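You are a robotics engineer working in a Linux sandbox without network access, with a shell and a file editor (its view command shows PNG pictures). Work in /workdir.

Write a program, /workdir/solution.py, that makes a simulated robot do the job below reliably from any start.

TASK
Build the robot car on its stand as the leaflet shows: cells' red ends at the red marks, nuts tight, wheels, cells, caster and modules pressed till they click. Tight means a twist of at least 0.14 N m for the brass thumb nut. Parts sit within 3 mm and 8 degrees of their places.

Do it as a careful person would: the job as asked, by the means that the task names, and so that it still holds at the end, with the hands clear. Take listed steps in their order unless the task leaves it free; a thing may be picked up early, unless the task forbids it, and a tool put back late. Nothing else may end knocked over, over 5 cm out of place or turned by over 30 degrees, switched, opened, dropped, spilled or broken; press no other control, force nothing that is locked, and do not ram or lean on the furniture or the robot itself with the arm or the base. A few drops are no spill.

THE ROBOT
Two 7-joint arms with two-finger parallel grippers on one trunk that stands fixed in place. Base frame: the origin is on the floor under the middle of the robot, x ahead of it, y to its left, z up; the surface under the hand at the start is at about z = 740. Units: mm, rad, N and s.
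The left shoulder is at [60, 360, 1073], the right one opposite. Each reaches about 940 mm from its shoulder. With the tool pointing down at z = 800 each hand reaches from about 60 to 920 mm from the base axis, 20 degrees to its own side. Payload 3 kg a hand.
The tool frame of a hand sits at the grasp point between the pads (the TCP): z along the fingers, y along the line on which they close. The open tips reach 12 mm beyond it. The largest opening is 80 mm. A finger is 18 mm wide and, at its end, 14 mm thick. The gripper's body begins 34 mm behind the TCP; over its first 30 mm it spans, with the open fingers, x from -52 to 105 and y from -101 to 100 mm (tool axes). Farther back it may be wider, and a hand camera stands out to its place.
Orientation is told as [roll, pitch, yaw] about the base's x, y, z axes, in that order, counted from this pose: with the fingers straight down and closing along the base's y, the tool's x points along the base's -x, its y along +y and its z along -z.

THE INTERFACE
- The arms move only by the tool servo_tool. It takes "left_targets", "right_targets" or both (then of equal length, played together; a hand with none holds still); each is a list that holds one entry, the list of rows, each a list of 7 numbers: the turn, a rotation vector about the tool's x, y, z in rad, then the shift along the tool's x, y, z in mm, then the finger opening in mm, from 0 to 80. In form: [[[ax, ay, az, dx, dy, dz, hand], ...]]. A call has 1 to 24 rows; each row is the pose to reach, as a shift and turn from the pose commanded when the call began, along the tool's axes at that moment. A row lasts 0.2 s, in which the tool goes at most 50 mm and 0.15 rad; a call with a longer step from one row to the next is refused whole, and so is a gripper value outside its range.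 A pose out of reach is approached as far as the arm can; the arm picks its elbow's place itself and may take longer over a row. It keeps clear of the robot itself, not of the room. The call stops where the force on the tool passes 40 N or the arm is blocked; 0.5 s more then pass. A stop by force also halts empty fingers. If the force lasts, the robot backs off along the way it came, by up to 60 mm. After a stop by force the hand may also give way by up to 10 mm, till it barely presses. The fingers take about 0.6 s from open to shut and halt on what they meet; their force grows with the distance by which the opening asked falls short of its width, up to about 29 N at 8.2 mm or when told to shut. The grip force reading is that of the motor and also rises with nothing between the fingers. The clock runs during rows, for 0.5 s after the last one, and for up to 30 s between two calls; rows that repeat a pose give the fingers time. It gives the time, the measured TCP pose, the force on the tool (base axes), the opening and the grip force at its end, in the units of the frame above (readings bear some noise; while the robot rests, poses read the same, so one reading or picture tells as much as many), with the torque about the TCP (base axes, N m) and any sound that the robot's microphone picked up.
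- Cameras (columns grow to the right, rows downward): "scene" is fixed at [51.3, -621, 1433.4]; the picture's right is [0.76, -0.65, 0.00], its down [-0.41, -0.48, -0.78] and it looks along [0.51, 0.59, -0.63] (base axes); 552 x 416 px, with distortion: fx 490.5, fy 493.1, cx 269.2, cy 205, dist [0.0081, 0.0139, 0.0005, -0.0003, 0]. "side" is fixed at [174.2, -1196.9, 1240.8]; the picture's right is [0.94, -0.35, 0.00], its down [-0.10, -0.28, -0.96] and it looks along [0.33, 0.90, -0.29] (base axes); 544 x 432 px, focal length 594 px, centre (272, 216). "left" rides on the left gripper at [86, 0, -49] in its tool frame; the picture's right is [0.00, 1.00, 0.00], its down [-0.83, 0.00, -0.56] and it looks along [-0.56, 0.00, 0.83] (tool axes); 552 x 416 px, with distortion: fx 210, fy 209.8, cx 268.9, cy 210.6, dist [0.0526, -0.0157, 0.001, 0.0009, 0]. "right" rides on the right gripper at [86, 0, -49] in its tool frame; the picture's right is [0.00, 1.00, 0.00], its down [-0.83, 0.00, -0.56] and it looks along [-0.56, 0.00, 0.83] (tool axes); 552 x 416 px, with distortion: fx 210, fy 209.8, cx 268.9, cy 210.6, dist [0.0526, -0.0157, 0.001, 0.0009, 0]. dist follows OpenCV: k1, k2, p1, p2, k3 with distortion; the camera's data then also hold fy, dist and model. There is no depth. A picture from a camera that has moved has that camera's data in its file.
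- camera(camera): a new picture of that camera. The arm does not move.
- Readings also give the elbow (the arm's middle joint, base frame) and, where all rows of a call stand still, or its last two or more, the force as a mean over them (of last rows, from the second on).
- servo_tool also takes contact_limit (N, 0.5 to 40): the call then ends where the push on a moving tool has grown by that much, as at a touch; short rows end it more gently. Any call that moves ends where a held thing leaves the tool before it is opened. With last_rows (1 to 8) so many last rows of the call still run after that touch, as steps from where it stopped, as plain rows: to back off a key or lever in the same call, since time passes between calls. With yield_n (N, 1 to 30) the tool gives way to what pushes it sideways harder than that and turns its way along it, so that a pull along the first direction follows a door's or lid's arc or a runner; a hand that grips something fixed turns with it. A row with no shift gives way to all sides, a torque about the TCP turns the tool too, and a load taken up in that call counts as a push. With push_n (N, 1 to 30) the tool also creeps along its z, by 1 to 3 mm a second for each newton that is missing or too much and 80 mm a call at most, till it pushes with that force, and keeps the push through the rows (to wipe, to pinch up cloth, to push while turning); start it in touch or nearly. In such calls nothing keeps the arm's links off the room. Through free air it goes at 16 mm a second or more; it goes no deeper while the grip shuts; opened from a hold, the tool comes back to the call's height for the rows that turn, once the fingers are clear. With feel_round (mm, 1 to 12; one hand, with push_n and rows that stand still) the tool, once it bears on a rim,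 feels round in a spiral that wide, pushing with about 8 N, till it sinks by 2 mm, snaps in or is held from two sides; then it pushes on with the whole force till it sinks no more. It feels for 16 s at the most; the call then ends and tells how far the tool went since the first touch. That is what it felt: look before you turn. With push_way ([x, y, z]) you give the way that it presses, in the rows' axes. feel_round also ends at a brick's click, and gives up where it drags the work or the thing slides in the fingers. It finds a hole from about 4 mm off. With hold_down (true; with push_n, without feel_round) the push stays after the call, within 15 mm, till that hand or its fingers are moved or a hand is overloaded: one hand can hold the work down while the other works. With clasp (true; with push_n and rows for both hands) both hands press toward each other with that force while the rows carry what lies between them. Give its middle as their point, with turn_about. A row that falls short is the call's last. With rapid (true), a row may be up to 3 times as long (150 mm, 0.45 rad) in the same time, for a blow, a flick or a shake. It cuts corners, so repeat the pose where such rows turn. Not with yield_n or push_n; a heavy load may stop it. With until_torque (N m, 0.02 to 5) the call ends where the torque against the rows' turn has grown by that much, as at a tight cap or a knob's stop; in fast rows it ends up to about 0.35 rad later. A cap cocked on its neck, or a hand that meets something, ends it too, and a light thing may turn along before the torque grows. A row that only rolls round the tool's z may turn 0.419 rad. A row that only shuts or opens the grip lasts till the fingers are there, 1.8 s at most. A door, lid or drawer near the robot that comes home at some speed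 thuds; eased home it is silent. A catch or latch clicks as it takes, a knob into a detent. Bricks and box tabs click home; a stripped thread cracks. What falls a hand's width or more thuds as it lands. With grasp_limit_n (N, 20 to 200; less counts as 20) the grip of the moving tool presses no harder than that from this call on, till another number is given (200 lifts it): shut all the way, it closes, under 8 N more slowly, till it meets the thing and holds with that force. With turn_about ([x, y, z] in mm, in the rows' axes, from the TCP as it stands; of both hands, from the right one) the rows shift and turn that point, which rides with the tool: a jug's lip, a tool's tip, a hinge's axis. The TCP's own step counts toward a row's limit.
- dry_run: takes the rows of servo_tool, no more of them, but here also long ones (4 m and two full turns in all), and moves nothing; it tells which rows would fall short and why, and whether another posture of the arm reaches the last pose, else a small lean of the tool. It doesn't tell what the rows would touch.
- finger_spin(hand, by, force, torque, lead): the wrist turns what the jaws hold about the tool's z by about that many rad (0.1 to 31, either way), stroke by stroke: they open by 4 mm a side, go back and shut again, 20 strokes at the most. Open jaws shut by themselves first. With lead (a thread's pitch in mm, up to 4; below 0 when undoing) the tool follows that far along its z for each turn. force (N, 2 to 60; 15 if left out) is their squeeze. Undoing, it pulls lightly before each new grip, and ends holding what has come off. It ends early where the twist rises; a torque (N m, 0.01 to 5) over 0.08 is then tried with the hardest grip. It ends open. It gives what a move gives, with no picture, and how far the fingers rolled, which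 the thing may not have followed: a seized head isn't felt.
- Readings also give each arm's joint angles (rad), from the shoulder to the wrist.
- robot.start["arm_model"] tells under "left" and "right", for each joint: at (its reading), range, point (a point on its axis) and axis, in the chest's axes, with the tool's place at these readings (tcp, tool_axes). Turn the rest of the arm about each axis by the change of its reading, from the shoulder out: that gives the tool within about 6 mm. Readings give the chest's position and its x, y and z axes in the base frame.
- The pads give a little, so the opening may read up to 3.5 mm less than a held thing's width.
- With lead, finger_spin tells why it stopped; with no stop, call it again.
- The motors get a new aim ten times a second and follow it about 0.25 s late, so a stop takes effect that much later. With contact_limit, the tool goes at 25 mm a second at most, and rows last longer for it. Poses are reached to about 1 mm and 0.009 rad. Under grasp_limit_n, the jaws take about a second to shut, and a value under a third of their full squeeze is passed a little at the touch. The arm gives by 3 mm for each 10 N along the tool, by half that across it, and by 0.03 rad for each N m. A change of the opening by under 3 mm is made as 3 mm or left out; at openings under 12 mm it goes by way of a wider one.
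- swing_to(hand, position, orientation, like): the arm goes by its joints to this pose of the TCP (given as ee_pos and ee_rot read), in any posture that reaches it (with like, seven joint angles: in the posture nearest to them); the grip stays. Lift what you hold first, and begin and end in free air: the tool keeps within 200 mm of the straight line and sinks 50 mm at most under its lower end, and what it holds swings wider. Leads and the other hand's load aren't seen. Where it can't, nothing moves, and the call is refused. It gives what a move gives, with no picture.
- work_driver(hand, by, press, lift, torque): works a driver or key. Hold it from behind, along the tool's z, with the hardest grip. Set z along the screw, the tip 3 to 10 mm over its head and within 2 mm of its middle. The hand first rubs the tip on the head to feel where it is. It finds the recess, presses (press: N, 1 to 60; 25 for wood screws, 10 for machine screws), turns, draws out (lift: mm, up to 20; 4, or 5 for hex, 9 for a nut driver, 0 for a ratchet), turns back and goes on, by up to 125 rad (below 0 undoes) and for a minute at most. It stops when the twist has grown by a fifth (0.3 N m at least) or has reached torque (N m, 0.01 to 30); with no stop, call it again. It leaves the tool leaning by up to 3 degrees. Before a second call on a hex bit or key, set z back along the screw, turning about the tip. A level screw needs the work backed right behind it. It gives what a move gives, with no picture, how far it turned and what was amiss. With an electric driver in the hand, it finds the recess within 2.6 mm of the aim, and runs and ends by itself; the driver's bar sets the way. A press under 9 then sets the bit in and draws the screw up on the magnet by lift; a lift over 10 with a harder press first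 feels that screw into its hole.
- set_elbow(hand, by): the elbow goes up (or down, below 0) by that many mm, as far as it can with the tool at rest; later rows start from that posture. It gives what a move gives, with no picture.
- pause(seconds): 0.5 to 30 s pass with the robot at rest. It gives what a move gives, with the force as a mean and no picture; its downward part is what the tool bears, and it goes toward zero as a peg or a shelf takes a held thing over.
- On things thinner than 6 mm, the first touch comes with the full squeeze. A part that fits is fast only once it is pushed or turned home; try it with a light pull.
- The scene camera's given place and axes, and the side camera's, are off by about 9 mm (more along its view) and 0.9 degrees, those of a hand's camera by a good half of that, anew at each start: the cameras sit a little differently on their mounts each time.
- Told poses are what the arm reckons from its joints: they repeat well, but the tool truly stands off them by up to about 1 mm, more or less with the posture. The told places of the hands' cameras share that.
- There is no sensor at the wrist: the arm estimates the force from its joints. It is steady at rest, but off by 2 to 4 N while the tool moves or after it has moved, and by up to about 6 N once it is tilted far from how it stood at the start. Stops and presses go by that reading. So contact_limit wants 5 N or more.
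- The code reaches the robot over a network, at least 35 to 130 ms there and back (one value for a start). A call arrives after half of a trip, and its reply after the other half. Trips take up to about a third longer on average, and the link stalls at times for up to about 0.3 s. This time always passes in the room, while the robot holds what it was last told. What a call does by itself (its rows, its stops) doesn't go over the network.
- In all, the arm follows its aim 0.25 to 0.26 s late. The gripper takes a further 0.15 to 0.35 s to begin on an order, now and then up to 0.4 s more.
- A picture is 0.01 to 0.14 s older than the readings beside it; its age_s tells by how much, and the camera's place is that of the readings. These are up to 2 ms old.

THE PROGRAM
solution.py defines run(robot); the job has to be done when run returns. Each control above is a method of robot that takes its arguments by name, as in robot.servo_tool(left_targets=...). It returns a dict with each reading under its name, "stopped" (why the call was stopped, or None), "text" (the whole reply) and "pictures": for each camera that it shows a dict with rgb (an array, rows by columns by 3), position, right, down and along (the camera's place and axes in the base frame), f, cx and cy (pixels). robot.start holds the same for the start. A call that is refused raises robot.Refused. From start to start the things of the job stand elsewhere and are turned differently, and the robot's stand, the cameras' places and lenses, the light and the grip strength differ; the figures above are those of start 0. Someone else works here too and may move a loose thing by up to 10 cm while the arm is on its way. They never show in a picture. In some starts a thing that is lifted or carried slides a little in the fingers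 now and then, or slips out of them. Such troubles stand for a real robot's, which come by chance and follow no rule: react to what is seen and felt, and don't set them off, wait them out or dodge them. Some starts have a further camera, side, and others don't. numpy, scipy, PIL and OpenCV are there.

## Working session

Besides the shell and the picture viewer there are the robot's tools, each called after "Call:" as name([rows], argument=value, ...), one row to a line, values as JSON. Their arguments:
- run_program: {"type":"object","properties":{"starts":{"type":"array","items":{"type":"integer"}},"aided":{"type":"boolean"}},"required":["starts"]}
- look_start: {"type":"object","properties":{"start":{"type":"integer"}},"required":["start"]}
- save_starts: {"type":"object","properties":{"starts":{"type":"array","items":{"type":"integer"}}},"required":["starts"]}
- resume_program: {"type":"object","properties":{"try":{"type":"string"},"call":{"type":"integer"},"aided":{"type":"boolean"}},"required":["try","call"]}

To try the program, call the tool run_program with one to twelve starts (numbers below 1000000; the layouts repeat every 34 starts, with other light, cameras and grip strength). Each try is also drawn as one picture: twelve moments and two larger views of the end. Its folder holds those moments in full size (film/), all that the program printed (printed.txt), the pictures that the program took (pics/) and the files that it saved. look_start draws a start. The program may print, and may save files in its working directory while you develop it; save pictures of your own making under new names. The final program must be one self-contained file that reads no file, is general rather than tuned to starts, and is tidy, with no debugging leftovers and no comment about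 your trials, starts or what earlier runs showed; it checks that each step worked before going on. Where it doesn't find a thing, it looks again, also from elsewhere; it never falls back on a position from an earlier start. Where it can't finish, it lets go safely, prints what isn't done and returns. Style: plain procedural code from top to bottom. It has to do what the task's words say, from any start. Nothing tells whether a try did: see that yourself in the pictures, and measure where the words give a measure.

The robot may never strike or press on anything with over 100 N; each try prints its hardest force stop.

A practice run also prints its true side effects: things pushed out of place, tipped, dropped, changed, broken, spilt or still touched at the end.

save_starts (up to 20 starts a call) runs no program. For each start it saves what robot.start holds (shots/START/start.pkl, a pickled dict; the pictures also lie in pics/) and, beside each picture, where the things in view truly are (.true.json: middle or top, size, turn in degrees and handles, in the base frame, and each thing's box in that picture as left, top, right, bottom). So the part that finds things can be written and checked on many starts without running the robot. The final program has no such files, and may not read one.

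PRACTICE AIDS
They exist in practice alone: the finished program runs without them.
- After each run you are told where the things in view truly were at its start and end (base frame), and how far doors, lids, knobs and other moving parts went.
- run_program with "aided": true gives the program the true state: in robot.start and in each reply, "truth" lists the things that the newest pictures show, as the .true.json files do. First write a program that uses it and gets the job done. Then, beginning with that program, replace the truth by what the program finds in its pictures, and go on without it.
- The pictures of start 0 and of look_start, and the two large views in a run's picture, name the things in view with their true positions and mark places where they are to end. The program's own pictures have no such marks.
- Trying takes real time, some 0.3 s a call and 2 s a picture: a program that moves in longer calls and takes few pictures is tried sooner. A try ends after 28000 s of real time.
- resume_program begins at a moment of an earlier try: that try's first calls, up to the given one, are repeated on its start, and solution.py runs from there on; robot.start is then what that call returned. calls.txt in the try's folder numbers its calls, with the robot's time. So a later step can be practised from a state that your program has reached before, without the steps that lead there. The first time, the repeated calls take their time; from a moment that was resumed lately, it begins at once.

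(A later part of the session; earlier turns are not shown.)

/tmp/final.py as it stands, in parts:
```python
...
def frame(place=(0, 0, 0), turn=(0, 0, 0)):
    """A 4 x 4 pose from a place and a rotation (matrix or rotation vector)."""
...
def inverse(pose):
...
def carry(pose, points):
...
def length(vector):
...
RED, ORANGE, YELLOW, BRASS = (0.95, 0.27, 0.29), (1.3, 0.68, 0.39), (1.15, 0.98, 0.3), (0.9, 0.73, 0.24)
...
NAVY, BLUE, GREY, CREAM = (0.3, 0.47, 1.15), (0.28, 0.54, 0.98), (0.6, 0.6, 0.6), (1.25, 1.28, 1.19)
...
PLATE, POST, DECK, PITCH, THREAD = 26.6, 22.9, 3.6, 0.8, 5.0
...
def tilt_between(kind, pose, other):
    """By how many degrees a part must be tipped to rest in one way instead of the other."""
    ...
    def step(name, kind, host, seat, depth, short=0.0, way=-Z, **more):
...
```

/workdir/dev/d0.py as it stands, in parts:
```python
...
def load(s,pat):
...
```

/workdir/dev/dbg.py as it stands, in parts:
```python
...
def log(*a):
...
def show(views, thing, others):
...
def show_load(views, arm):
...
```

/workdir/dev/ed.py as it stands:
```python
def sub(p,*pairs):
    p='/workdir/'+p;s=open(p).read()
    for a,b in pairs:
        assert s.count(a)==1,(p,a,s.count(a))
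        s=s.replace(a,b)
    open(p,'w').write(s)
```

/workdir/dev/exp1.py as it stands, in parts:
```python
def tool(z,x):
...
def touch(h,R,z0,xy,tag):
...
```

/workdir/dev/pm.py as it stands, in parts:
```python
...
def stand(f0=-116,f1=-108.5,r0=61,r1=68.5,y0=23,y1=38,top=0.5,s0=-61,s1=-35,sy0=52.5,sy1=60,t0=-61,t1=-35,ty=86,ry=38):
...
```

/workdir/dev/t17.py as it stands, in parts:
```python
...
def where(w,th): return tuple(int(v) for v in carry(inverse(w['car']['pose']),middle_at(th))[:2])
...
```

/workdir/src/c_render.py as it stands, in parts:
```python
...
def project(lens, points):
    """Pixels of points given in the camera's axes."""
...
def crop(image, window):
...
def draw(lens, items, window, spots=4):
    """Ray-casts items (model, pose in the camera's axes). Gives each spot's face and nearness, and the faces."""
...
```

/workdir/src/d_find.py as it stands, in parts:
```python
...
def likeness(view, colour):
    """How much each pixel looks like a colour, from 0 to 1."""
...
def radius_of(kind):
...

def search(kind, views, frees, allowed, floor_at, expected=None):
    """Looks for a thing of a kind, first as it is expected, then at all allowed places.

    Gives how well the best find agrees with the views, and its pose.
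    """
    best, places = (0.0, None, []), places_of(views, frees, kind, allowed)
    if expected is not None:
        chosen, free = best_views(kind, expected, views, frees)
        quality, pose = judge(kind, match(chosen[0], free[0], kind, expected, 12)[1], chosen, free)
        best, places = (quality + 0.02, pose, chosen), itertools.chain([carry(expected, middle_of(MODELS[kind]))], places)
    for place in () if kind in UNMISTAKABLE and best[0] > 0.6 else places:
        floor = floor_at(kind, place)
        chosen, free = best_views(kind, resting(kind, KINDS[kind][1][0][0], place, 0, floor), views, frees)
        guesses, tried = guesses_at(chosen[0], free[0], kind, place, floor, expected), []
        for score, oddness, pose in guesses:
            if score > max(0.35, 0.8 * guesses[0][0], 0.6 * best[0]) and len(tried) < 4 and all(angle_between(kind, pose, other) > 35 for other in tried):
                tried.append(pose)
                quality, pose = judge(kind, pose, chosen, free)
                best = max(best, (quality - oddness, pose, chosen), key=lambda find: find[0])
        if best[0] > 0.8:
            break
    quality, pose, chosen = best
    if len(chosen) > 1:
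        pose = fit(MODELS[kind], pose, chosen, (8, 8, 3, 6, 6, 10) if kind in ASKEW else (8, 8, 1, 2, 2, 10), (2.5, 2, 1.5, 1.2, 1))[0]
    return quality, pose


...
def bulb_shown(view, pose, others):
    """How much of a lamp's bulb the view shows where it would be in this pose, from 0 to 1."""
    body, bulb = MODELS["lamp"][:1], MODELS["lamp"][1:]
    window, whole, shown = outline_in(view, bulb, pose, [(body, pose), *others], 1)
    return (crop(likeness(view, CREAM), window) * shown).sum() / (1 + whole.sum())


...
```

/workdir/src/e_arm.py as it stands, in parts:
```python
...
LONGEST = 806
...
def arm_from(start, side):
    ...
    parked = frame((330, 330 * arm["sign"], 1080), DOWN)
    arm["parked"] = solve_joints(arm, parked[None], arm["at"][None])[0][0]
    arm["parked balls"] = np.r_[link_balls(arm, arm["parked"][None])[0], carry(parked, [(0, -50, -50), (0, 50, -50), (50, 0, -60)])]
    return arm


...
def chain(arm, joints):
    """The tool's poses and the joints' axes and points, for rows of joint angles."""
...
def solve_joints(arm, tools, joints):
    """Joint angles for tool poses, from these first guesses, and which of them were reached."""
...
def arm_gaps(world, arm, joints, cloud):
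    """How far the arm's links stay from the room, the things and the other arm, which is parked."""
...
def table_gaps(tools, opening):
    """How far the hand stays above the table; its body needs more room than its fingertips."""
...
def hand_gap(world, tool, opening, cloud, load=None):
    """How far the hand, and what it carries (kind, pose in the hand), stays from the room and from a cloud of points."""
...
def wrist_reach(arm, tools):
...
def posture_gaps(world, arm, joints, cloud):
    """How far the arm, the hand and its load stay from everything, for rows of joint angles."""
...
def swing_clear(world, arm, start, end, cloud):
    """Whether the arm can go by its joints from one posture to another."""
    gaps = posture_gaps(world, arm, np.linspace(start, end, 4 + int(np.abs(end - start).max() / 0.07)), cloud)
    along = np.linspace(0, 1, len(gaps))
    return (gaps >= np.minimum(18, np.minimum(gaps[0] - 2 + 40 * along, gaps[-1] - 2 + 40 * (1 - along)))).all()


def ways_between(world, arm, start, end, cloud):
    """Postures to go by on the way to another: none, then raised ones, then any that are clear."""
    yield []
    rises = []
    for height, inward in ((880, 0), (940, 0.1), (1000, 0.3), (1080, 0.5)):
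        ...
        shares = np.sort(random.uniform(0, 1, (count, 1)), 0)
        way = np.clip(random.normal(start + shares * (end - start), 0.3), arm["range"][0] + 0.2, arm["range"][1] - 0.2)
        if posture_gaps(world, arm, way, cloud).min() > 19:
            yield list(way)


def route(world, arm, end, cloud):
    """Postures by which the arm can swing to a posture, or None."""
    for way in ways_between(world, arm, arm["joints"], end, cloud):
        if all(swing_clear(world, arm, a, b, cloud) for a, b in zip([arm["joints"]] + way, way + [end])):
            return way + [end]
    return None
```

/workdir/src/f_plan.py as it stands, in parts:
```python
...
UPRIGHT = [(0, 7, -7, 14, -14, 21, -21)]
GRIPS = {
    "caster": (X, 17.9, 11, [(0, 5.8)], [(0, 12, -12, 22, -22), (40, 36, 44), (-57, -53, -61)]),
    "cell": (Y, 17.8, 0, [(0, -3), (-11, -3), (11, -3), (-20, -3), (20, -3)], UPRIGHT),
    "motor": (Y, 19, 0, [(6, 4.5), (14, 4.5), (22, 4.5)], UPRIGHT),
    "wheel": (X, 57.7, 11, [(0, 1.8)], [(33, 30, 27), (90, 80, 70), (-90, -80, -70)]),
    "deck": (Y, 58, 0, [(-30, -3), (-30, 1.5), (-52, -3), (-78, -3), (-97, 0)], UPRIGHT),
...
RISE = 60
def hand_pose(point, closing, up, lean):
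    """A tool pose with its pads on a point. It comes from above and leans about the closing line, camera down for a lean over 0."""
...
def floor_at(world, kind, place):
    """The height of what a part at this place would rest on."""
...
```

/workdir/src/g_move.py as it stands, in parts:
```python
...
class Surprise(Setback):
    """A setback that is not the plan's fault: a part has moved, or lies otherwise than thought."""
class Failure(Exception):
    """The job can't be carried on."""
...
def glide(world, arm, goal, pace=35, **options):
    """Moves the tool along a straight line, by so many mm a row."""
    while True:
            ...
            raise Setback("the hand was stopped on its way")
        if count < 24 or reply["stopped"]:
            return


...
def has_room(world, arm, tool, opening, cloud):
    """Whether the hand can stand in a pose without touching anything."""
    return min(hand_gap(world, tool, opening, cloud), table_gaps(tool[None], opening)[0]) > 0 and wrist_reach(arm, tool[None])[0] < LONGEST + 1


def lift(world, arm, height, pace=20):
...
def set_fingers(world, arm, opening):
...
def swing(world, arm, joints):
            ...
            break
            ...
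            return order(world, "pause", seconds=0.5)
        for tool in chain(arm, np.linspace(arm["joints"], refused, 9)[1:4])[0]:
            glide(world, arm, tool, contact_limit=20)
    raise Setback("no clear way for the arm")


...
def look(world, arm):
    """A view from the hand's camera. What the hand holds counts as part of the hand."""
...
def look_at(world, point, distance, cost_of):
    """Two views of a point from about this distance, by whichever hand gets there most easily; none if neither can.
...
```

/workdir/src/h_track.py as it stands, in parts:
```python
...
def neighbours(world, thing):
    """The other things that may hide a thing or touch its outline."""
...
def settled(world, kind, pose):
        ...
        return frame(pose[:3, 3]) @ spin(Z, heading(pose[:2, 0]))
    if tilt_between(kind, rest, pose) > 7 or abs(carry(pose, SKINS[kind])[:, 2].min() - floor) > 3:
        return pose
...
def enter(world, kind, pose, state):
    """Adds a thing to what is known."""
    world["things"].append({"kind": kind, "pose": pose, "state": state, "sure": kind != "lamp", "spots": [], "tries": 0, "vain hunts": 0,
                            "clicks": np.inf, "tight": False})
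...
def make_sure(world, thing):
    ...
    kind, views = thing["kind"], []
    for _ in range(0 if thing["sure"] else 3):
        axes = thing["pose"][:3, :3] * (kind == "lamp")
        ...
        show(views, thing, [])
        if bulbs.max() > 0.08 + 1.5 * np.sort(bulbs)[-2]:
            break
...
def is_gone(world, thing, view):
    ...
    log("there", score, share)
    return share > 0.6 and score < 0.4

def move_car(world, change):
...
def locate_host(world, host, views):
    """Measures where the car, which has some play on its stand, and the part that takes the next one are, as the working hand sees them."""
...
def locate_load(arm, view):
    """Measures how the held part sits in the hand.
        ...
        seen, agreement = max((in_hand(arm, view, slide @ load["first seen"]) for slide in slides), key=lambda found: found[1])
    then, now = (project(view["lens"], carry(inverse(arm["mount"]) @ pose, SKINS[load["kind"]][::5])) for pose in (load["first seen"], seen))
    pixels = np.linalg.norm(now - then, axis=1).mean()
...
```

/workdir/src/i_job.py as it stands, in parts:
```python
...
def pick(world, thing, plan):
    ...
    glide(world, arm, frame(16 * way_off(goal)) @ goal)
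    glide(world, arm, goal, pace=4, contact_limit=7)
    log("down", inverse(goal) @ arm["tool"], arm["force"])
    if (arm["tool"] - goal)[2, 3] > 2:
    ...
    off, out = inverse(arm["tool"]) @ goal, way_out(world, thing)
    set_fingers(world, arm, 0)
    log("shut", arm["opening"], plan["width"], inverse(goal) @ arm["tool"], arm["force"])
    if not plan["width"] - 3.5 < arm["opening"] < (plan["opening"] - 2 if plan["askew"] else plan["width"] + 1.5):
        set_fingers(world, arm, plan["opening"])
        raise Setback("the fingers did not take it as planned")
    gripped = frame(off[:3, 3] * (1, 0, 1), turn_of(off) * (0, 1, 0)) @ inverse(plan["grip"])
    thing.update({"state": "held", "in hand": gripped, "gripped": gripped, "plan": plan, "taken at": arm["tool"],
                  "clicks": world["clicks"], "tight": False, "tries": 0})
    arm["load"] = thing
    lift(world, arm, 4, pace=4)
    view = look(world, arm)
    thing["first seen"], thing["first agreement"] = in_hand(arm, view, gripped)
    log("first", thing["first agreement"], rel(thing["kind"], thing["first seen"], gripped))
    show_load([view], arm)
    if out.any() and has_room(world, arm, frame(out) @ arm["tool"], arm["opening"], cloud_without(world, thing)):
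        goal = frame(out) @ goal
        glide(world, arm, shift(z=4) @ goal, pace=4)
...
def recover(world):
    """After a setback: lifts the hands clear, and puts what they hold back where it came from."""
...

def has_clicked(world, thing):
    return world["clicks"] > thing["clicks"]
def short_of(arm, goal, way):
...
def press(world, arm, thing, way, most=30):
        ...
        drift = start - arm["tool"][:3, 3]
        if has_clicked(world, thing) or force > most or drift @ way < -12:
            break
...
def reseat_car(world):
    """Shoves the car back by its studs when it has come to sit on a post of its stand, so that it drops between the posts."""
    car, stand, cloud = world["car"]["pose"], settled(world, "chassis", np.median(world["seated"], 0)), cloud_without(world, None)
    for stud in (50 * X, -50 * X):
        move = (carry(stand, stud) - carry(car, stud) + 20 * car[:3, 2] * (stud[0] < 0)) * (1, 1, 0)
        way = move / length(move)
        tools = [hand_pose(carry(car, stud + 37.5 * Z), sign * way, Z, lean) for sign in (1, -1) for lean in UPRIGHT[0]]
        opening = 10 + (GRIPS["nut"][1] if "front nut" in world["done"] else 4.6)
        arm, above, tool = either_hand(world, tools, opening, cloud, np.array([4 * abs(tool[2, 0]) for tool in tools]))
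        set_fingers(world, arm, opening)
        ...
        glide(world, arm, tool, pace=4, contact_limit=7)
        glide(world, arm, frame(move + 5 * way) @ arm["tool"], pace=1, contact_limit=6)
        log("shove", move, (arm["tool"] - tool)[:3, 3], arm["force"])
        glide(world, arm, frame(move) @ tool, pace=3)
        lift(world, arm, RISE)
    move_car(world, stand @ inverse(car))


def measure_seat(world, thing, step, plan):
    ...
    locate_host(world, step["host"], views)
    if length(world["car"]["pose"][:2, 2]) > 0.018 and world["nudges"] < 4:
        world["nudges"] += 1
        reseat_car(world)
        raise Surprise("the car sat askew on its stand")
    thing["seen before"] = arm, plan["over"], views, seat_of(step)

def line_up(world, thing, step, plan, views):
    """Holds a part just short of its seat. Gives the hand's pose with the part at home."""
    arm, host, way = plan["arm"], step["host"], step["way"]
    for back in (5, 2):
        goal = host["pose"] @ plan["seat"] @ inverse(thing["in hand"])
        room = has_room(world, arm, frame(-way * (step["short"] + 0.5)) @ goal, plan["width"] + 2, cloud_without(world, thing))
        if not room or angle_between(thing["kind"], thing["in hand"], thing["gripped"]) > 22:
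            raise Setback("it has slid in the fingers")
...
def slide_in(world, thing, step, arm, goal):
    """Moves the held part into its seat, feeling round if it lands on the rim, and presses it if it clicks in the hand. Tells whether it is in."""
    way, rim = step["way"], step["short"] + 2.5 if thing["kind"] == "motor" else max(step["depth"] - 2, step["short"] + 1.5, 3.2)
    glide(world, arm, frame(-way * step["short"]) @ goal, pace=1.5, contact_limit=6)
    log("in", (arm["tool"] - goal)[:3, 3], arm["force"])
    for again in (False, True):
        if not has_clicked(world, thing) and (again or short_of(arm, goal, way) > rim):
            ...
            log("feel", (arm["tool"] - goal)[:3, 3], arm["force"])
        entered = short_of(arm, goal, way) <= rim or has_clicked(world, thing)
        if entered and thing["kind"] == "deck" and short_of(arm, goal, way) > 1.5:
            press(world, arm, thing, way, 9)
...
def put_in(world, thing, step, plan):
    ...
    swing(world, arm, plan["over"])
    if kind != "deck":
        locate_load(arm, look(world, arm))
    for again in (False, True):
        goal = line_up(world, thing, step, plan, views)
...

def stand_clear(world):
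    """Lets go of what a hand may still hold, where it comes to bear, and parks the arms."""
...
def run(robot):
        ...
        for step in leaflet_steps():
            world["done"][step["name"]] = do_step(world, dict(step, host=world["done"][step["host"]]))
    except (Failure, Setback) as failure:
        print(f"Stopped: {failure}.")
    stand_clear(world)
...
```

```bash
cd /workdir; cp -r src src_026; cd dev; python - <<'E'
from ed import sub
sub('src/e_arm.py',
("""    arm["parked"] = solve_joints(arm, parked[None], arm["at"][None])[0][0]""","""    arm["parked"] = solve_joints(arm, parked[None], np.array([[0, -0.9, 0, 2.8, 0, 1.3, 0]]))[0][0]"""),
("""    along = np.linspace(0, 1, len(gaps))
    return (gaps >= np.minimum(18, np.minimum(gaps[0] - 2 + 40 * along, gaps[-1] - 2 + 40 * (1 - along)))).all()
""","""    leaving, arriving = (gap - 2 + np.linspace(0, 40 - 8 * min(gap, 0), len(gaps)) for gap in gaps[[0, -1]])
    return (gaps >= np.minimum(18, np.minimum(leaving, arriving[::-1]))).all()
"""),
('''    """Postures to go by on the way to another: none, then raised ones, then any that are clear."""
    yield []
''','''    """Postures to go by on the way to another: first raised ones, then any."""
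'''),
("def ways_between(world, arm, start, end, cloud):","def ways_between(arm, start, end):"),
("""        way = np.clip(random.normal(start + shares * (end - start), 0.3), arm["range"][0] + 0.2, arm["range"][1] - 0.2)
        if posture_gaps(world, arm, way, cloud).min() > 19:
            yield list(way)
""","""        yield list(np.clip(random.normal(start + shares * (end - start), 0.3), arm["range"][0] + 0.2, arm["range"][1] - 0.2))
"""),
("""    for way in ways_between(world, arm, arm["joints"], end, cloud):
        if all(swing_clear(world, arm, a, b, cloud) for a, b in zip([arm["joints"]] + way, way + [end])):
            return way + [end]
""","""    clear = (way for way in ways_between(arm, arm["joints"], end) if posture_gaps(world, arm, np.array(way), cloud).min() > 15)
    for way in itertools.chain([[]], clear):
        if all(swing_clear(world, arm, a, b, cloud) for a, b in zip([arm["joints"]] + way, way + [end])):
            return way + [end]
"""))
sub('src/g_move.py',
('''    """Moves the tool along a straight line, by so many mm a row."""''','''    """Moves the tool along a straight line, by so many mm a row. Tells whether it was stopped by a touch."""'''),
("""        if count < 24 or reply["stopped"]:
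            return
""","""        if count < 24 or reply["stopped"]:
            return bool(reply["stopped"])
"""),
('''    """Whether the hand can stand in a pose without touching anything."""
    return min(hand_gap(world, tool, opening, cloud), table_gaps(tool[None], opening)[0]) > 0 and wrist_reach(arm, tool[None])[0] < LONGEST + 1
''','''    """Whether the hand can stand in a pose near by, with neither it nor the arm touching anything."""
    joints = solve_joints(arm, tool[None], arm["joints"][None])[0]
    gaps = hand_gap(world, tool, opening, cloud), table_gaps(tool[None], opening)[0], arm_gaps(world, arm, joints, cloud)[0]
    return min(gaps) > 0 and wrist_reach(arm, tool[None])[0] < LONGEST + 1
'''),
("""        for tool in chain(arm, np.linspace(arm["joints"], refused, 9)[1:4])[0]:
            glide(world, arm, tool, contact_limit=20)
""","""        if any(glide(world, arm, tool, contact_limit=20) for tool in chain(arm, np.linspace(arm["joints"], refused, 9)[1:4])[0]):
            break
"""))
sub('src/d_find.py',
('''    """How much of a lamp's bulb the view shows where it would be in this pose, from 0 to 1."""''','''    """How well a view bears out a lamp's bulb in this pose, from -1 to 1. It tells most where the bulb would cover the body."""'''),
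("""    return (crop(likeness(view, CREAM), window) * shown).sum() / (1 + whole.sum())
""","""    covering = draw(view["lens"], [(body, inverse(view["camera"]) @ pose)], window, 1)["label"][0] > 0
    signs = np.where(covering, 1 - 2 * crop(likeness(view, ORANGE), window), crop(likeness(view, CREAM), window))
    return (signs * shown).sum() / (1 + whole.sum())
"""),
("def search(kind, views, frees, allowed, floor_at, expected=None):","def search(kind, views, frees, allowed, floor_under, expected=None):"),
("floor = floor_at(kind, place)","floor = floor_under(kind, place)"))
sub('src/h_track.py',
("if tilt_between(kind, rest, pose) > 7 or abs(","if tilt_between(kind, rest, pose) > max(7, 170 / radius_of(kind)) or abs("),
('''"sure": kind != "lamp", "spots"''','''"sure": True, "spots"'''),
("""    for _ in range(0 if thing["sure"] else 3):""","""    for _ in range(0 if thing["sure"] and kind != "lamp" else 3):"""),
("bulbs.max() > 0.08 + 1.5 * np.sort(bulbs)[-2]:","bulbs.max() > 0.1 + 1.5 * max(0, np.sort(bulbs)[-2]):"),
("share > 0.6 and score < 0.4","share > 0.6 and score < 0.3"),
("""    then, now = (project(""","""    if agreement > load["first agreement"] + 0.2:
        load["first seen"] = load["gripped"]
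    then, now = (project("""))
sub('src/i_job.py',
("""    glide(world, arm, goal, pace=4, contact_limit=7)
    log("down\"""","""    glide(world, arm, goal, pace=2.5, contact_limit=7)
    log("down\""""),
("""        if has_clicked(world, thing) or force > most or drift @ way < -12:""","""        if has_clicked(world, thing) or force > most or drift @ way < -12 or length(np.cross(drift, way)) > 3:"""),
('''    """Shoves the car back by its studs when''','''    """Draws the car back by its studs when'''),
("""        move = (carry(stand, stud) - carry(car, stud) + 20 * car[:3, 2] * (stud[0] < 0)) * (1, 1, 0)
        way = move / length(move)
        tools = [hand_pose(carry(car, stud + 37.5 * Z), sign * way, Z, lean) for sign in (1, -1) for lean in UPRIGHT[0]]
        opening = 10 + (GRIPS["nut"][1] if "front nut" in world["done"] else 4.6)
""","""        move = (carry(stand, stud) - carry(car, stud) + 30 * car[:3, 2]) * (1, 1, 0)
        tools = [hand_pose(carry(car, stud + 39 * Z), closing, Z, lean) for closing in (Y, -Y) for lean in UPRIGHT[0]]
        opening = GRIPS["nut"][1] + 12
"""),
("""        glide(world, arm, frame(move + 5 * way) @ arm["tool"], pace=1, contact_limit=6)
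        log("shove", move, (arm["tool"] - tool)[:3, 3], arm["force"])
        glide(world, arm, frame(move) @ tool, pace=3)
        lift(world, arm, RISE)
    move_car(world, stand @ inverse(car))
""","""        set_fingers(world, arm, 0)
        glide(world, arm, frame(move) @ arm["tool"], pace=0.7, contact_limit=7)
        log("shove", move, (arm["tool"] - tool)[:3, 3], arm["force"], arm["opening"])
        set_fingers(world, arm, opening)
        lift(world, arm, RISE)
    move_car(world, stand @ inverse(car))


def check_seated(world):
    \"\"\"Puts the car right if it was last seen askew.\"\"\"
    if length(world["car"]["pose"][:2, 2]) > 0.018 and world["nudges"] < 4:
        world["nudges"] += 1
        reseat_car(world)
        raise Surprise("the car sat askew on its stand")
"""),
("""    if length(world["car"]["pose"][:2, 2]) > 0.018 and world["nudges"] < 4:
        world["nudges"] += 1
        reseat_car(world)
        raise Surprise("the car sat askew on its stand")
    thing["seen before"]""","""    check_seated(world)
    thing["seen before"]"""),
("""    arm, host, way = plan["arm"], step["host"], step["way"]
    for back in (5, 2):""","""    arm, host, way = plan["arm"], step["host"], step["way"]
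    view = look(world, arm)
    locate_load(arm, view)
    show_load([view], arm)
    for back in (5, 2):"""),
("""        view = look(world, arm)
        locate_load(arm, view)
        locate_host(world, host, views + [view] * (thing["kind"] != "deck"))
        show(views + [view], host, neighbours(world, host))
        show_load([view], arm)
""","""        if thing["kind"] != "deck":
            views = views + [look(world, arm)]
            locate_host(world, host, views)
            show(views, host, neighbours(world, host))


def find_entry(world, thing, step, arm, goal, rim):
    \"\"\"Moves the held part toward its seat till it bears. If that is on the rim, it tries all round, and stays where it went deepest.\"\"\"
    way, shorts = step["way"], {}
    across = np.cross(way, arm["tool"][:3, 1])
    for spot in (*SPOTS, None):
        spot = spot or min(shorts, key=shorts.get)
        aim = frame(spot[0] * across + spot[1] * np.cross(way, across)) @ goal
        if shorts:
            glide(world, arm, frame(-2.5 * way) @ arm["tool"], pace=3)
            glide(world, arm, frame(-way * (max(shorts.values()) + 2)) @ aim, pace=3)
        glide(world, arm, frame(-way * step["short"]) @ aim, pace=1.5, contact_limit=6)
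        log("peck" if shorts else "in", (arm["tool"] - goal)[:3, 3], arm["force"])
        shorts[spot] = short_of(arm, goal, way)
        if has_clicked(world, thing) or shorts[spot] < max(rim, shorts[0, 0] - 3):
            return
"""),
("""    way, rim = step["way"], step["short"] + 2.5 if thing["kind"] == "motor" else max(step["depth"] - 2, step["short"] + 1.5, 3.2)
    glide(world, arm, frame(-way * step["short"]) @ goal, pace=1.5, contact_limit=6)
    log("in", (arm["tool"] - goal)[:3, 3], arm["force"])
""","""    way, rim = step["way"], step["short"] + 2.7 if thing["kind"] in ("cell", "motor") else max(step["depth"] - 2, 3.2)
    find_entry(world, thing, step, arm, goal, rim)
"""),
("""        entered = short_of(arm, goal, way) <= rim or has_clicked(world, thing)
""","""        if length(np.cross((arm["tool"] - goal)[:3, 3], way)) > 6 and not has_clicked(world, thing):
            break
        entered = short_of(arm, goal, way) <= rim or has_clicked(world, thing)
"""),
("""    if kind != "deck":
        locate_load(arm, look(world, arm))
    for again""","""    for again"""),
("""        if kind != "deck":
            lift(world, arm, 40)
            views = two_views""","""        lift(world, arm, 45)
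        if kind != "deck":
            views = two_views"""),
("""def has_clicked(world, thing):""","""SPOTS = sorted(itertools.product((0, 1.7, -1.7), repeat=2), key=lambda spot: abs(spot[0]) + 1.1 * abs(spot[1]))


def has_clicked(world, thing):"""),
("""def stand_clear(world):""","""def look_over(world):
    \"\"\"Sees to it that the finished car sits properly on its stand.\"\"\"
    for _ in range(4):
        try:
            views = look_at(world, carry(world["car"]["pose"], (-24, 0, POST)), 190, lambda way: 12 * (1 - way @ X))
            locate_host(world, world["done"]["deck"], views)
            show(views, world["car"], neighbours(world, world["car"]))
            return check_seated(world)
        except Setback as setback:
            log("SETBACK", setback)
            recover(world)
    raise Failure("the car sits askew on its stand")


def stand_clear(world):"""),
("""host=world["done"][step["host"]]))
    except""","""host=world["done"][step["host"]]))
        look_over(world)
    except"""))
E
cd ..; grep -n "def fit" -A48 src/c_render.py
```

```text
174:def fit(model, pose, views, slack, sigmas, others=(), axes=np.eye(3), prior=None, ground=-np.inf):
175-    """Moves a model till its edges lie on the pictures'. Gives its pose and how well they agree (0 to 1).
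176-
177-    slack tells how far it is likely to be off the prior pose: along the axes in mm, then about them in degrees.
178-    """
179-    prior = pose if prior is None else prior
180-    middle = middle_of(model)
181-    firmness = 1 / np.r_[slack[:3], np.radians(slack[3:]), [0.25] * 3] ** 2
182-    for sigma in sigmas:
183-        pivot = frame(carry(pose, middle), axes)
184-        off = np.r_[(pivot[:3, 3] - carry(prior, middle)) @ axes, turn_of(pose @ inverse(prior)) @ axes, 0, 0, 0]
185-        matrix, vector, agreeing, shown = np.diag(firmness), -firmness * off, 0.0, 0.0
186-        for view in views:
187-            terms = edge_terms(view, items_in(view, model, pose, others), sigma, ground)
188-            change = block_diag(adjoint(inverse(view["camera"]) @ pivot), np.eye(3))
189-            matrix += 0.1 * change.T @ terms[0] @ change
190-            vector += 0.13 * change.T @ terms[1]
191-            agreeing, shown = agreeing + terms[2], shown + terms[3]
192-        step = np.linalg.solve(matrix, vector)
193-        pose = pivot @ frame(step[:3], step[3:6]) @ inverse(pivot) @ pose
194-    return pose, agreeing / (shown + 10)
```

```bash
cd /workdir; ls; ls src dev; wc -l src/*.py; cat mk.sh; cat dev/final.py
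```

```text
__pycache__
dev
mk.sh
pics
runs
shots
solution.py
src
src_020
src_026
start0
tab.py
tab2.py
v
dev:
base0.py
car0.pkl
car1.pkl
car10.pkl
car11.pkl
car12.pkl
car13.pkl
car14.pkl
car15.pkl
car16.pkl
car17.pkl
car18.pkl
car19.pkl
car2.pkl
car20.pkl
car21.pkl
car22.pkl
car23.pkl
car24.pkl
car25.pkl
car26.pkl
car27.pkl
car28.pkl
car29.pkl
car3.pkl
car30.pkl
car31.pkl
car32.pkl
car33.pkl
car4.pkl
car5.pkl
car6.pkl
car7.pkl
car8.pkl
car9.pkl
config.json
d0.py
dbg.py
ed.py
exp1.py
exp2.py
exp3.py
f_plan_old.txt
final.py
fit4.pkl
fit4c.pkl
fit5.pkl
geo.py
i_job_old.txt
kin0.py
leaf0.pkl
leaf1.pkl
leaf10.pkl
leaf11.pkl
leaf2.pkl
leaf3.pkl
leaf4.pkl
leaf5.pkl
leaf6.pkl
leaf7.pkl
leaf8.pkl
leaf9.pkl
lg.sh
lint.py
m0.pkl
mosaic.py
mount005.pkl
mounts.pkl
pm.py
sf.py
sheet.py
sheet2.py
sv.py
t1.py
t10.py
t11.py
t12.py
t13.py
t14.py
t15.py
t16.py
t17.py
t18.py
t19.py
t2.py
t20.py
t21.py
t22.py
t23.py
t24.py
t25.py
t26.py
t27.py
t28.py
t29.py
t3.py
t30.py
t31.py
t32.py
t32.txt
t33.py
t34.py
t35.py
t36.py
t37.py
t38.py
t39.py
t4.py
t40.py
t41.py
t42.py
t43.py
t45.py
t46.py
t47.py
t48.py
t49.py
t5.py
t50.py
t51.py
t52.py
t53.py
t54.py
t55.py
t56.py
t57.py
t58.py
t59.py
t6.py
t60.py
t7.py
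t8.py
t9.py
things0.pkl
things1.pkl
things10.pkl
things11.pkl
things2.pkl
things3.pkl
things4.pkl
things5.pkl
things6.pkl
things7.pkl
things8.pkl
things9.pkl
tmp.pkl
tx.py
vt.py
w0.pkl
w1.pkl
w10.pkl
w11.pkl
w12.pkl
w13.pkl
w14.pkl
w15.pkl
w16.pkl
w17.pkl
w18.pkl
w19.pkl
w2.pkl
w20.pkl
w21.pkl
w22.pkl
w23.pkl
w24.pkl
w25.pkl
w26.pkl
w27.pkl
w28.pkl
w29.pkl
w3.pkl
w30.pkl
w31.pkl
w32.pkl
w33.pkl
w4.pkl
w5.pkl
w6.pkl
w7.pkl
w8.pkl
w9.pkl
zoom.py

src:
a_geom.py
b_models.py
b_steps.py
c_render.py
d_find.py
e_arm.py
f_plan.py
g_move.py
h_track.py
i_job.py
   159 src/a_geom.py
   149 src/b_models.py
    29 src/b_steps.py
   194 src/c_render.py
   423 src/d_find.py
   201 src/e_arm.py
   350 src/f_plan.py
   178 src/g_move.py
   259 src/h_track.py
   540 src/i_job.py
  2482 total
#!/bin/bash
cd /workdir; cat src/*.py dev/dbg.py > solution.py; [ -n "$1" ] && echo "$1" > dev/config.json; python -m py_compile solution.py && cat dev/config.json
import ast,glob,re,sys
s=''.join(open(f).read() for f in sorted(glob.glob('/workdir/src/*.py')))
drop=set()
for n in ast.walk(ast.parse(s)):
    if isinstance(n,ast.Expr) and isinstance(n.value,ast.Call) and getattr(n.value.func,'id','') in('log','show','show_load','log_plan'):
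        drop|=set(range(n.lineno,n.end_lineno+1))
s=''.join(l for k,l in enumerate(s.splitlines(True),1) if k not in drop and '# DEV' not in l)
L=s.splitlines(True)
for n in ast.walk(ast.parse(s)):
    if isinstance(n,ast.ExceptHandler) and n.name and not any(isinstance(m,ast.Name) and m.id==n.name for m in ast.walk(n)):
        L[n.lineno-1]=L[n.lineno-1].replace(' as '+n.name,'')
s=''.join(L)
for f in ast.walk(ast.parse(s)):
    if isinstance(f,ast.FunctionDef):
        st={m.id for m in ast.walk(f) if isinstance(m,ast.Name) and isinstance(m.ctx,ast.Store)}|{a.arg for a in f.args.args}
        ld={m.id for m in ast.walk(f) if isinstance(m,ast.Name) and isinstance(m.ctx,ast.Load)}
        if st-ld-{'_'}: print('unused in',f.name,st-ld-{'_'})
out=sys.argv[1] if len(sys.argv)>1 else '/workdir/solution.py'
open(out,'w').write(s);print(len(s.splitlines()),'lines; longest',max(map(len,s.splitlines())))
```

```bash
cd /workdir; cat src/i_job.py | sed -n 1,290p
```

```text
# ---------------------------------------------------------------- taking and putting down

def take_aim(world, thing, plan):
    """Brings the open hand over a part and measures where that lies. Gives the pose in which to grip it."""
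    arm, kind = plan["arm"], thing["kind"]
    set_fingers(world, arm, plan["width"] + 24)
    swing(world, arm, plan["above"])
    views = two_views(world, arm, middle_at(thing))
    if not spot_again(world, thing, views, 25 + 0.6 * radius_of(kind)):
        show(views, thing, [])
        raise Surprise("it is not where it was")
    lean = 3 if may_lean(thing) else 0.4
    thing["pose"] = same_twin(kind, refine(world, thing, views, (2, 2, 0.6, lean, lean, 4))[0], plan["pose"])
    log("found", inverse(plan["pose"]) @ thing["pose"])
    if gap_between(kind, thing["pose"], plan["pose"]) > 8 or not has_room(world, arm, thing["pose"] @ plan["grip"], plan["opening"], cloud_without(world, thing)):
        show(views, thing, [])
        raise Surprise("it lies otherwise than thought")
    arm["order"] = plan["opening"]
    glide(world, arm, frame(22 * way_off(thing["pose"] @ plan["grip"])) @ thing["pose"] @ plan["grip"])
    views.append(look(world, arm))
    if is_gone(world, thing, views[-1]):
        show(views, thing, [])
        thing.update(state="lost", sure=False)
        raise Surprise("it has been moved")
    thing["pose"] = same_twin(kind, refine(world, thing, views, (1, 1, 0.4, lean, lean, 2), (1.2, 1, 1))[0], plan["pose"])
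    log("hover", inverse(plan["pose"]) @ thing["pose"])
    show(views, thing, neighbours(world, thing))
    return thing["pose"] @ plan["grip"]


def pick(world, thing, plan):
    """Takes a part up, and notes how it looks in the hand."""
    arm = plan["arm"]
    goal = take_aim(world, thing, plan)
    glide(world, arm, frame(16 * way_off(goal)) @ goal)
    glide(world, arm, goal, pace=2.5, contact_limit=7)
    log("down", inverse(goal) @ arm["tool"], arm["force"])
    if (arm["tool"] - goal)[2, 3] > 2:
        raise Setback("the fingers met something")
    off, out = inverse(arm["tool"]) @ goal, way_out(world, thing)
    set_fingers(world, arm, 0)
    log("shut", arm["opening"], plan["width"], inverse(goal) @ arm["tool"], arm["force"])
    if not plan["width"] - 3.5 < arm["opening"] < (plan["opening"] - 2 if plan["askew"] else plan["width"] + 1.5):
        set_fingers(world, arm, plan["opening"])
        raise Setback("the fingers did not take it as planned")
    gripped = frame(off[:3, 3] * (1, 0, 1), turn_of(off) * (0, 1, 0)) @ inverse(plan["grip"])
    thing.update({"state": "held", "in hand": gripped, "gripped": gripped, "plan": plan, "taken at": arm["tool"],
                  "clicks": world["clicks"], "tight": False, "tries": 0})
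    arm["load"] = thing
    lift(world, arm, 4, pace=4)
    view = look(world, arm)
    thing["first seen"], thing["first agreement"] = in_hand(arm, view, gripped)
    log("first", thing["first agreement"], rel(thing["kind"], thing["first seen"], gripped))
    show_load([view], arm)
    if out.any() and has_room(world, arm, frame(out) @ arm["tool"], arm["opening"], cloud_without(world, thing)):
        goal = frame(out) @ goal
        glide(world, arm, shift(z=4) @ goal, pace=4)
    glide(world, arm, shift(z=RISE) @ goal, pace=15)


def let_go(world, arm, opening):
    thing, arm["load"] = arm["load"], None
    thing.update(pose=arm["tool"] @ thing["in hand"], state="loose")
    set_fingers(world, arm, opening)


def lay_down(world, arm, goal):
    """Lowers the held part till it rests, lets it go and sees how it came to lie."""
    thing = arm["load"]
    glide(world, arm, shift(z=14) @ goal)
    glide(world, arm, shift(z=-0.3) @ goal, pace=1.5, contact_limit=5)
    log("set", (arm["tool"] - goal)[:3, 3], arm["force"])
    let_go(world, arm, thing["plan"]["opening"])
    lift(world, arm, 20, pace=8)
    glide(world, arm, shift(z=RISE) @ goal)
    thing["pose"] = settled(world, thing["kind"], thing["pose"])
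    views = [look(world, arm)]
    log("laid", thing["pose"])
    spot_again(world, thing, views, 40)
    log("rests", thing["pose"], thing["state"], thing["sure"])
    show(views, thing, [])


def set_down(world, thing, plan):
    """Takes the held part to its free spot."""
    arm = plan["arm"]
    swing(world, arm, plan["over"])
    if not plan["askew"]:
        locate_load(arm, look(world, arm))
    goal = plan["goal"] @ inverse(thing["in hand"])
    if not has_room(world, arm, goal, plan["opening"], cloud_without(world, thing)):
        goal = plan["goal"] @ plan["grip"]
    thing["spots"].append(goal[:2, 3])
    lay_down(world, arm, goal)


def rise_clear(world, arm):
    """Lifts a hand that stands low, till it is above the things."""
    height = TABLE + 85 - arm["tool"][2, 3] + 45 * (length((arm["tool"] - world["car"]["pose"])[:2, 3]) < 130)
    if height > 5:
        glide(world, arm, shift(z=height) @ arm["tool"], pace=5, contact_limit=15)


def recover(world):
    """After a setback: lifts the hands clear, and puts what they hold back where it came from."""
    for arm in world["arms"].values():
        for _ in range(3):
            try:
                rise_clear(world, arm)
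                if arm["load"]:
                    swing(world, arm, arm["load"]["plan"]["above"])
                    lay_down(world, arm, arm["load"]["taken at"])
                break
            except Setback as setback:
                log("SETBACK in recover", setback)
                continue
        else:
            raise Failure("the hand can't be freed")


# ---------------------------------------------------------------- fitting

SPOTS = sorted(itertools.product((0, 1.7, -1.7), repeat=2), key=lambda spot: abs(spot[0]) + 1.1 * abs(spot[1]))


def has_clicked(world, thing):
    return world["clicks"] > thing["clicks"]


def short_of(arm, goal, way):
    return (goal - arm["tool"])[:3, 3] @ way


def push(world, arm, way, force, aside=np.zeros(3), **options):
    turn = arm["tool"][:3, :3]
    rows = [[0, 0, 0, *(min(k / 3, 1) * aside @ turn), arm["order"]] for k in range(1, 8)]
    return play(world, arm, rows, push_n=force, push_way=(way @ turn).tolist(), **options)


def press(world, arm, thing, way, most=30):
    """Pushes harder by steps till the part clicks, making up for the arm's give to the side; then eases off."""
    start, aside = arm["tool"][:3, 3], np.zeros(3)
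    for force in (5, 9, 13, 17, 21, 25, 30):
        drift = start - arm["tool"][:3, 3]
        if has_clicked(world, thing) or force > most or drift @ way < -12 or length(np.cross(drift, way)) > 3:
            break
        more = np.clip(aside + drift - way * (drift @ way), -2, 2) - aside
        push(world, arm, way, force, more)
        aside += more
        log("  press", force, arm["tool"][:3, 3] - start, arm["force"], arm["opening"])
    push(world, arm, way, 1, -0.7 * aside)
    log("  eased", arm["tool"][:3, 3] - start, arm["force"])


def reseat_car(world):
    """Draws the car back by its studs when it has come to sit on a post of its stand, so that it drops between the posts."""
    car, stand, cloud = world["car"]["pose"], settled(world, "chassis", np.median(world["seated"], 0)), cloud_without(world, None)
    for stud in (50 * X, -50 * X):
        move = (carry(stand, stud) - carry(car, stud) + 30 * car[:3, 2]) * (1, 1, 0)
        tools = [hand_pose(carry(car, stud + 39 * Z), closing, Z, lean) for closing in (Y, -Y) for lean in UPRIGHT[0]]
        opening = GRIPS["nut"][1] + 12
        arm, above, tool = either_hand(world, tools, opening, cloud, np.array([4 * abs(tool[2, 0]) for tool in tools]))
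        set_fingers(world, arm, opening)
        swing(world, arm, above)
        glide(world, arm, shift(z=20) @ tool)
        glide(world, arm, tool, pace=4, contact_limit=7)
        set_fingers(world, arm, 0)
        glide(world, arm, frame(move) @ arm["tool"], pace=0.7, contact_limit=7)
        log("shove", move, (arm["tool"] - tool)[:3, 3], arm["force"], arm["opening"])
        set_fingers(world, arm, opening)
        lift(world, arm, RISE)
    move_car(world, stand @ inverse(car))


def check_seated(world):
    """Puts the car right if it was last seen askew."""
    if length(world["car"]["pose"][:2, 2]) > 0.018 and world["nudges"] < 4:
        world["nudges"] += 1
        reseat_car(world)
        raise Surprise("the car sat askew on its stand")


def measure_seat(world, thing, step, plan):
    """Looks at a part's seat while the hand is still empty."""
    arm = plan["arm"]
    set_fingers(world, arm, 80)
    swing(world, arm, plan["over"])
    views = two_views(world, arm, seat_of(step)[:3, 3])
    locate_host(world, step["host"], views)
    check_seated(world)
    thing["seen before"] = arm, plan["over"], views, seat_of(step)


def line_up(world, thing, step, plan, views):
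    """Holds a part just short of its seat. Gives the hand's pose with the part at home."""
    arm, host, way = plan["arm"], step["host"], step["way"]
    view = look(world, arm)
    locate_load(arm, view)
    show_load([view], arm)
    for back in (5, 2):
        goal = host["pose"] @ plan["seat"] @ inverse(thing["in hand"])
        room = has_room(world, arm, frame(-way * (step["short"] + 0.5)) @ goal, plan["width"] + 2, cloud_without(world, thing))
        if not room or angle_between(thing["kind"], thing["in hand"], thing["gripped"]) > 22:
            raise Setback("it has slid in the fingers")
        near = frame(-way * (step["depth"] + back)) @ goal
        if back == 2:
            settle(world, arm, near)
            log("aim", inverse(near) @ arm["tool"], arm["force"])
            return goal
        if way[2] == 0 and arm["tool"][2, 3] > near[2, 3] + 35:
            glide(world, arm, shift(z=35) @ near)
        glide(world, arm, near, pace=20)
        if thing["kind"] != "deck":
            views = views + [look(world, arm)]
            locate_host(world, host, views)
            show(views, host, neighbours(world, host))


def find_entry(world, thing, step, arm, goal, rim):
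    """Moves the held part toward its seat till it bears. If that is on the rim, it tries all round, and stays where it went deepest."""
    way, shorts = step["way"], {}
    across = np.cross(way, arm["tool"][:3, 1])
    for spot in (*SPOTS, None):
        spot = spot or min(shorts, key=shorts.get)
        aim = frame(spot[0] * across + spot[1] * np.cross(way, across)) @ goal
        if shorts:
            glide(world, arm, frame(-2.5 * way) @ arm["tool"], pace=3)
            glide(world, arm, frame(-way * (max(shorts.values()) + 2)) @ aim, pace=3)
        glide(world, arm, frame(-way * step["short"]) @ aim, pace=1.5, contact_limit=6)
        log("peck" if shorts else "in", (arm["tool"] - goal)[:3, 3], arm["force"])
        shorts[spot] = short_of(arm, goal, way)
        if has_clicked(world, thing) or shorts[spot] < max(rim, shorts[0, 0] - 3):
            return


def slide_in(world, thing, step, arm, goal):
    """Moves the held part into its seat, feeling round if it lands on the rim, and presses it if it clicks in the hand. Tells whether it is in."""
    way, rim = step["way"], step["short"] + 2.7 if thing["kind"] in ("cell", "motor") else max(step["depth"] - 2, 3.2)
    find_entry(world, thing, step, arm, goal, rim)
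    for again in (False, True):
        if not has_clicked(world, thing) and (again or short_of(arm, goal, way) > rim):
            push(world, arm, way, 10, feel_round=3)
            log("feel", (arm["tool"] - goal)[:3, 3], arm["force"])
        if length(np.cross((arm["tool"] - goal)[:3, 3], way)) > 6 and not has_clicked(world, thing):
            break
        entered = short_of(arm, goal, way) <= rim or has_clicked(world, thing)
        if entered and thing["kind"] == "deck" and short_of(arm, goal, way) > 1.5:
            press(world, arm, thing, way, 9)
        if thing["kind"] in ("cell", "motor", "deck", "nut"):
            return entered
        if entered or again:
            press(world, arm, thing, way)
        if has_clicked(world, thing):
            return True
    return False


def nut_grip(nut, closing, lean):
    """A tool pose on a nut, with the grasp point on its axis."""
    tool = hand_pose(nut[:3, 3], closing, Z, lean)
    return shift(*(nut - tool)[:2, 3], nut[2, 3] + GRIPS["nut"][3][0][1] - lowest_tip(tool, Z, 20)) @ tool


def turn_by_strokes(world, arm, turn):
    """Turns a nut with the hand leaning, for a stud that the upright hand can't reach."""
    yaws = np.arange(70, -71, -5)
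    tools = np.array([frame(arm["tool"][:3, 3]) @ spin(Z, yaw) @ frame(turn=arm["tool"][:3, :3]) for yaw in yaws])
    reached = solve_joints(arm, tools, np.tile(arm["joints"], (len(tools), 1)))[1] & (wrist_reach(arm, tools) < LONGEST - 4)
    if reached.sum() < 5:
        raise Setback("there is no room to turn it")
    first, last = tools[reached][[0, -1]]
    stroke = np.radians(np.ptp(yaws[reached]))
    log("strokes", np.degrees(stroke))
    for k in range(int(turn / stroke) + 1):
        sunk = [shift(z=-min(PITCH * count * stroke / (2 * np.pi), THREAD * turn / 39)) for count in (k, k + 1)]
        glide(world, arm, sunk[0] @ first)
        set_fingers(world, arm, 0)
        glide(world, arm, sunk[1] @ last)
        log("  stroke", k, (arm["tool"] - sunk[1] @ last)[:3, 3], arm["force"], arm["opening"])
        set_fingers(world, arm, GRIPS["nut"][1] + 8)
    glide(world, arm, sunk[1] @ tools[reached][reached.sum() // 2])


def screw_down(world, arm, thing):
    """Turns a nut that sits on its stud till the twist tells that it is tight. Tells whether it did."""
    tools = [nut_grip(thing["pose"], arm["tool"][:3, 1] * (1, 1, 0) / length(arm["tool"][:2, 1]), lean) for lean in (0, 20, -20)]
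    reach = wrist_reach(arm, np.array(tools))
    upright = reach[0] < LONGEST
```

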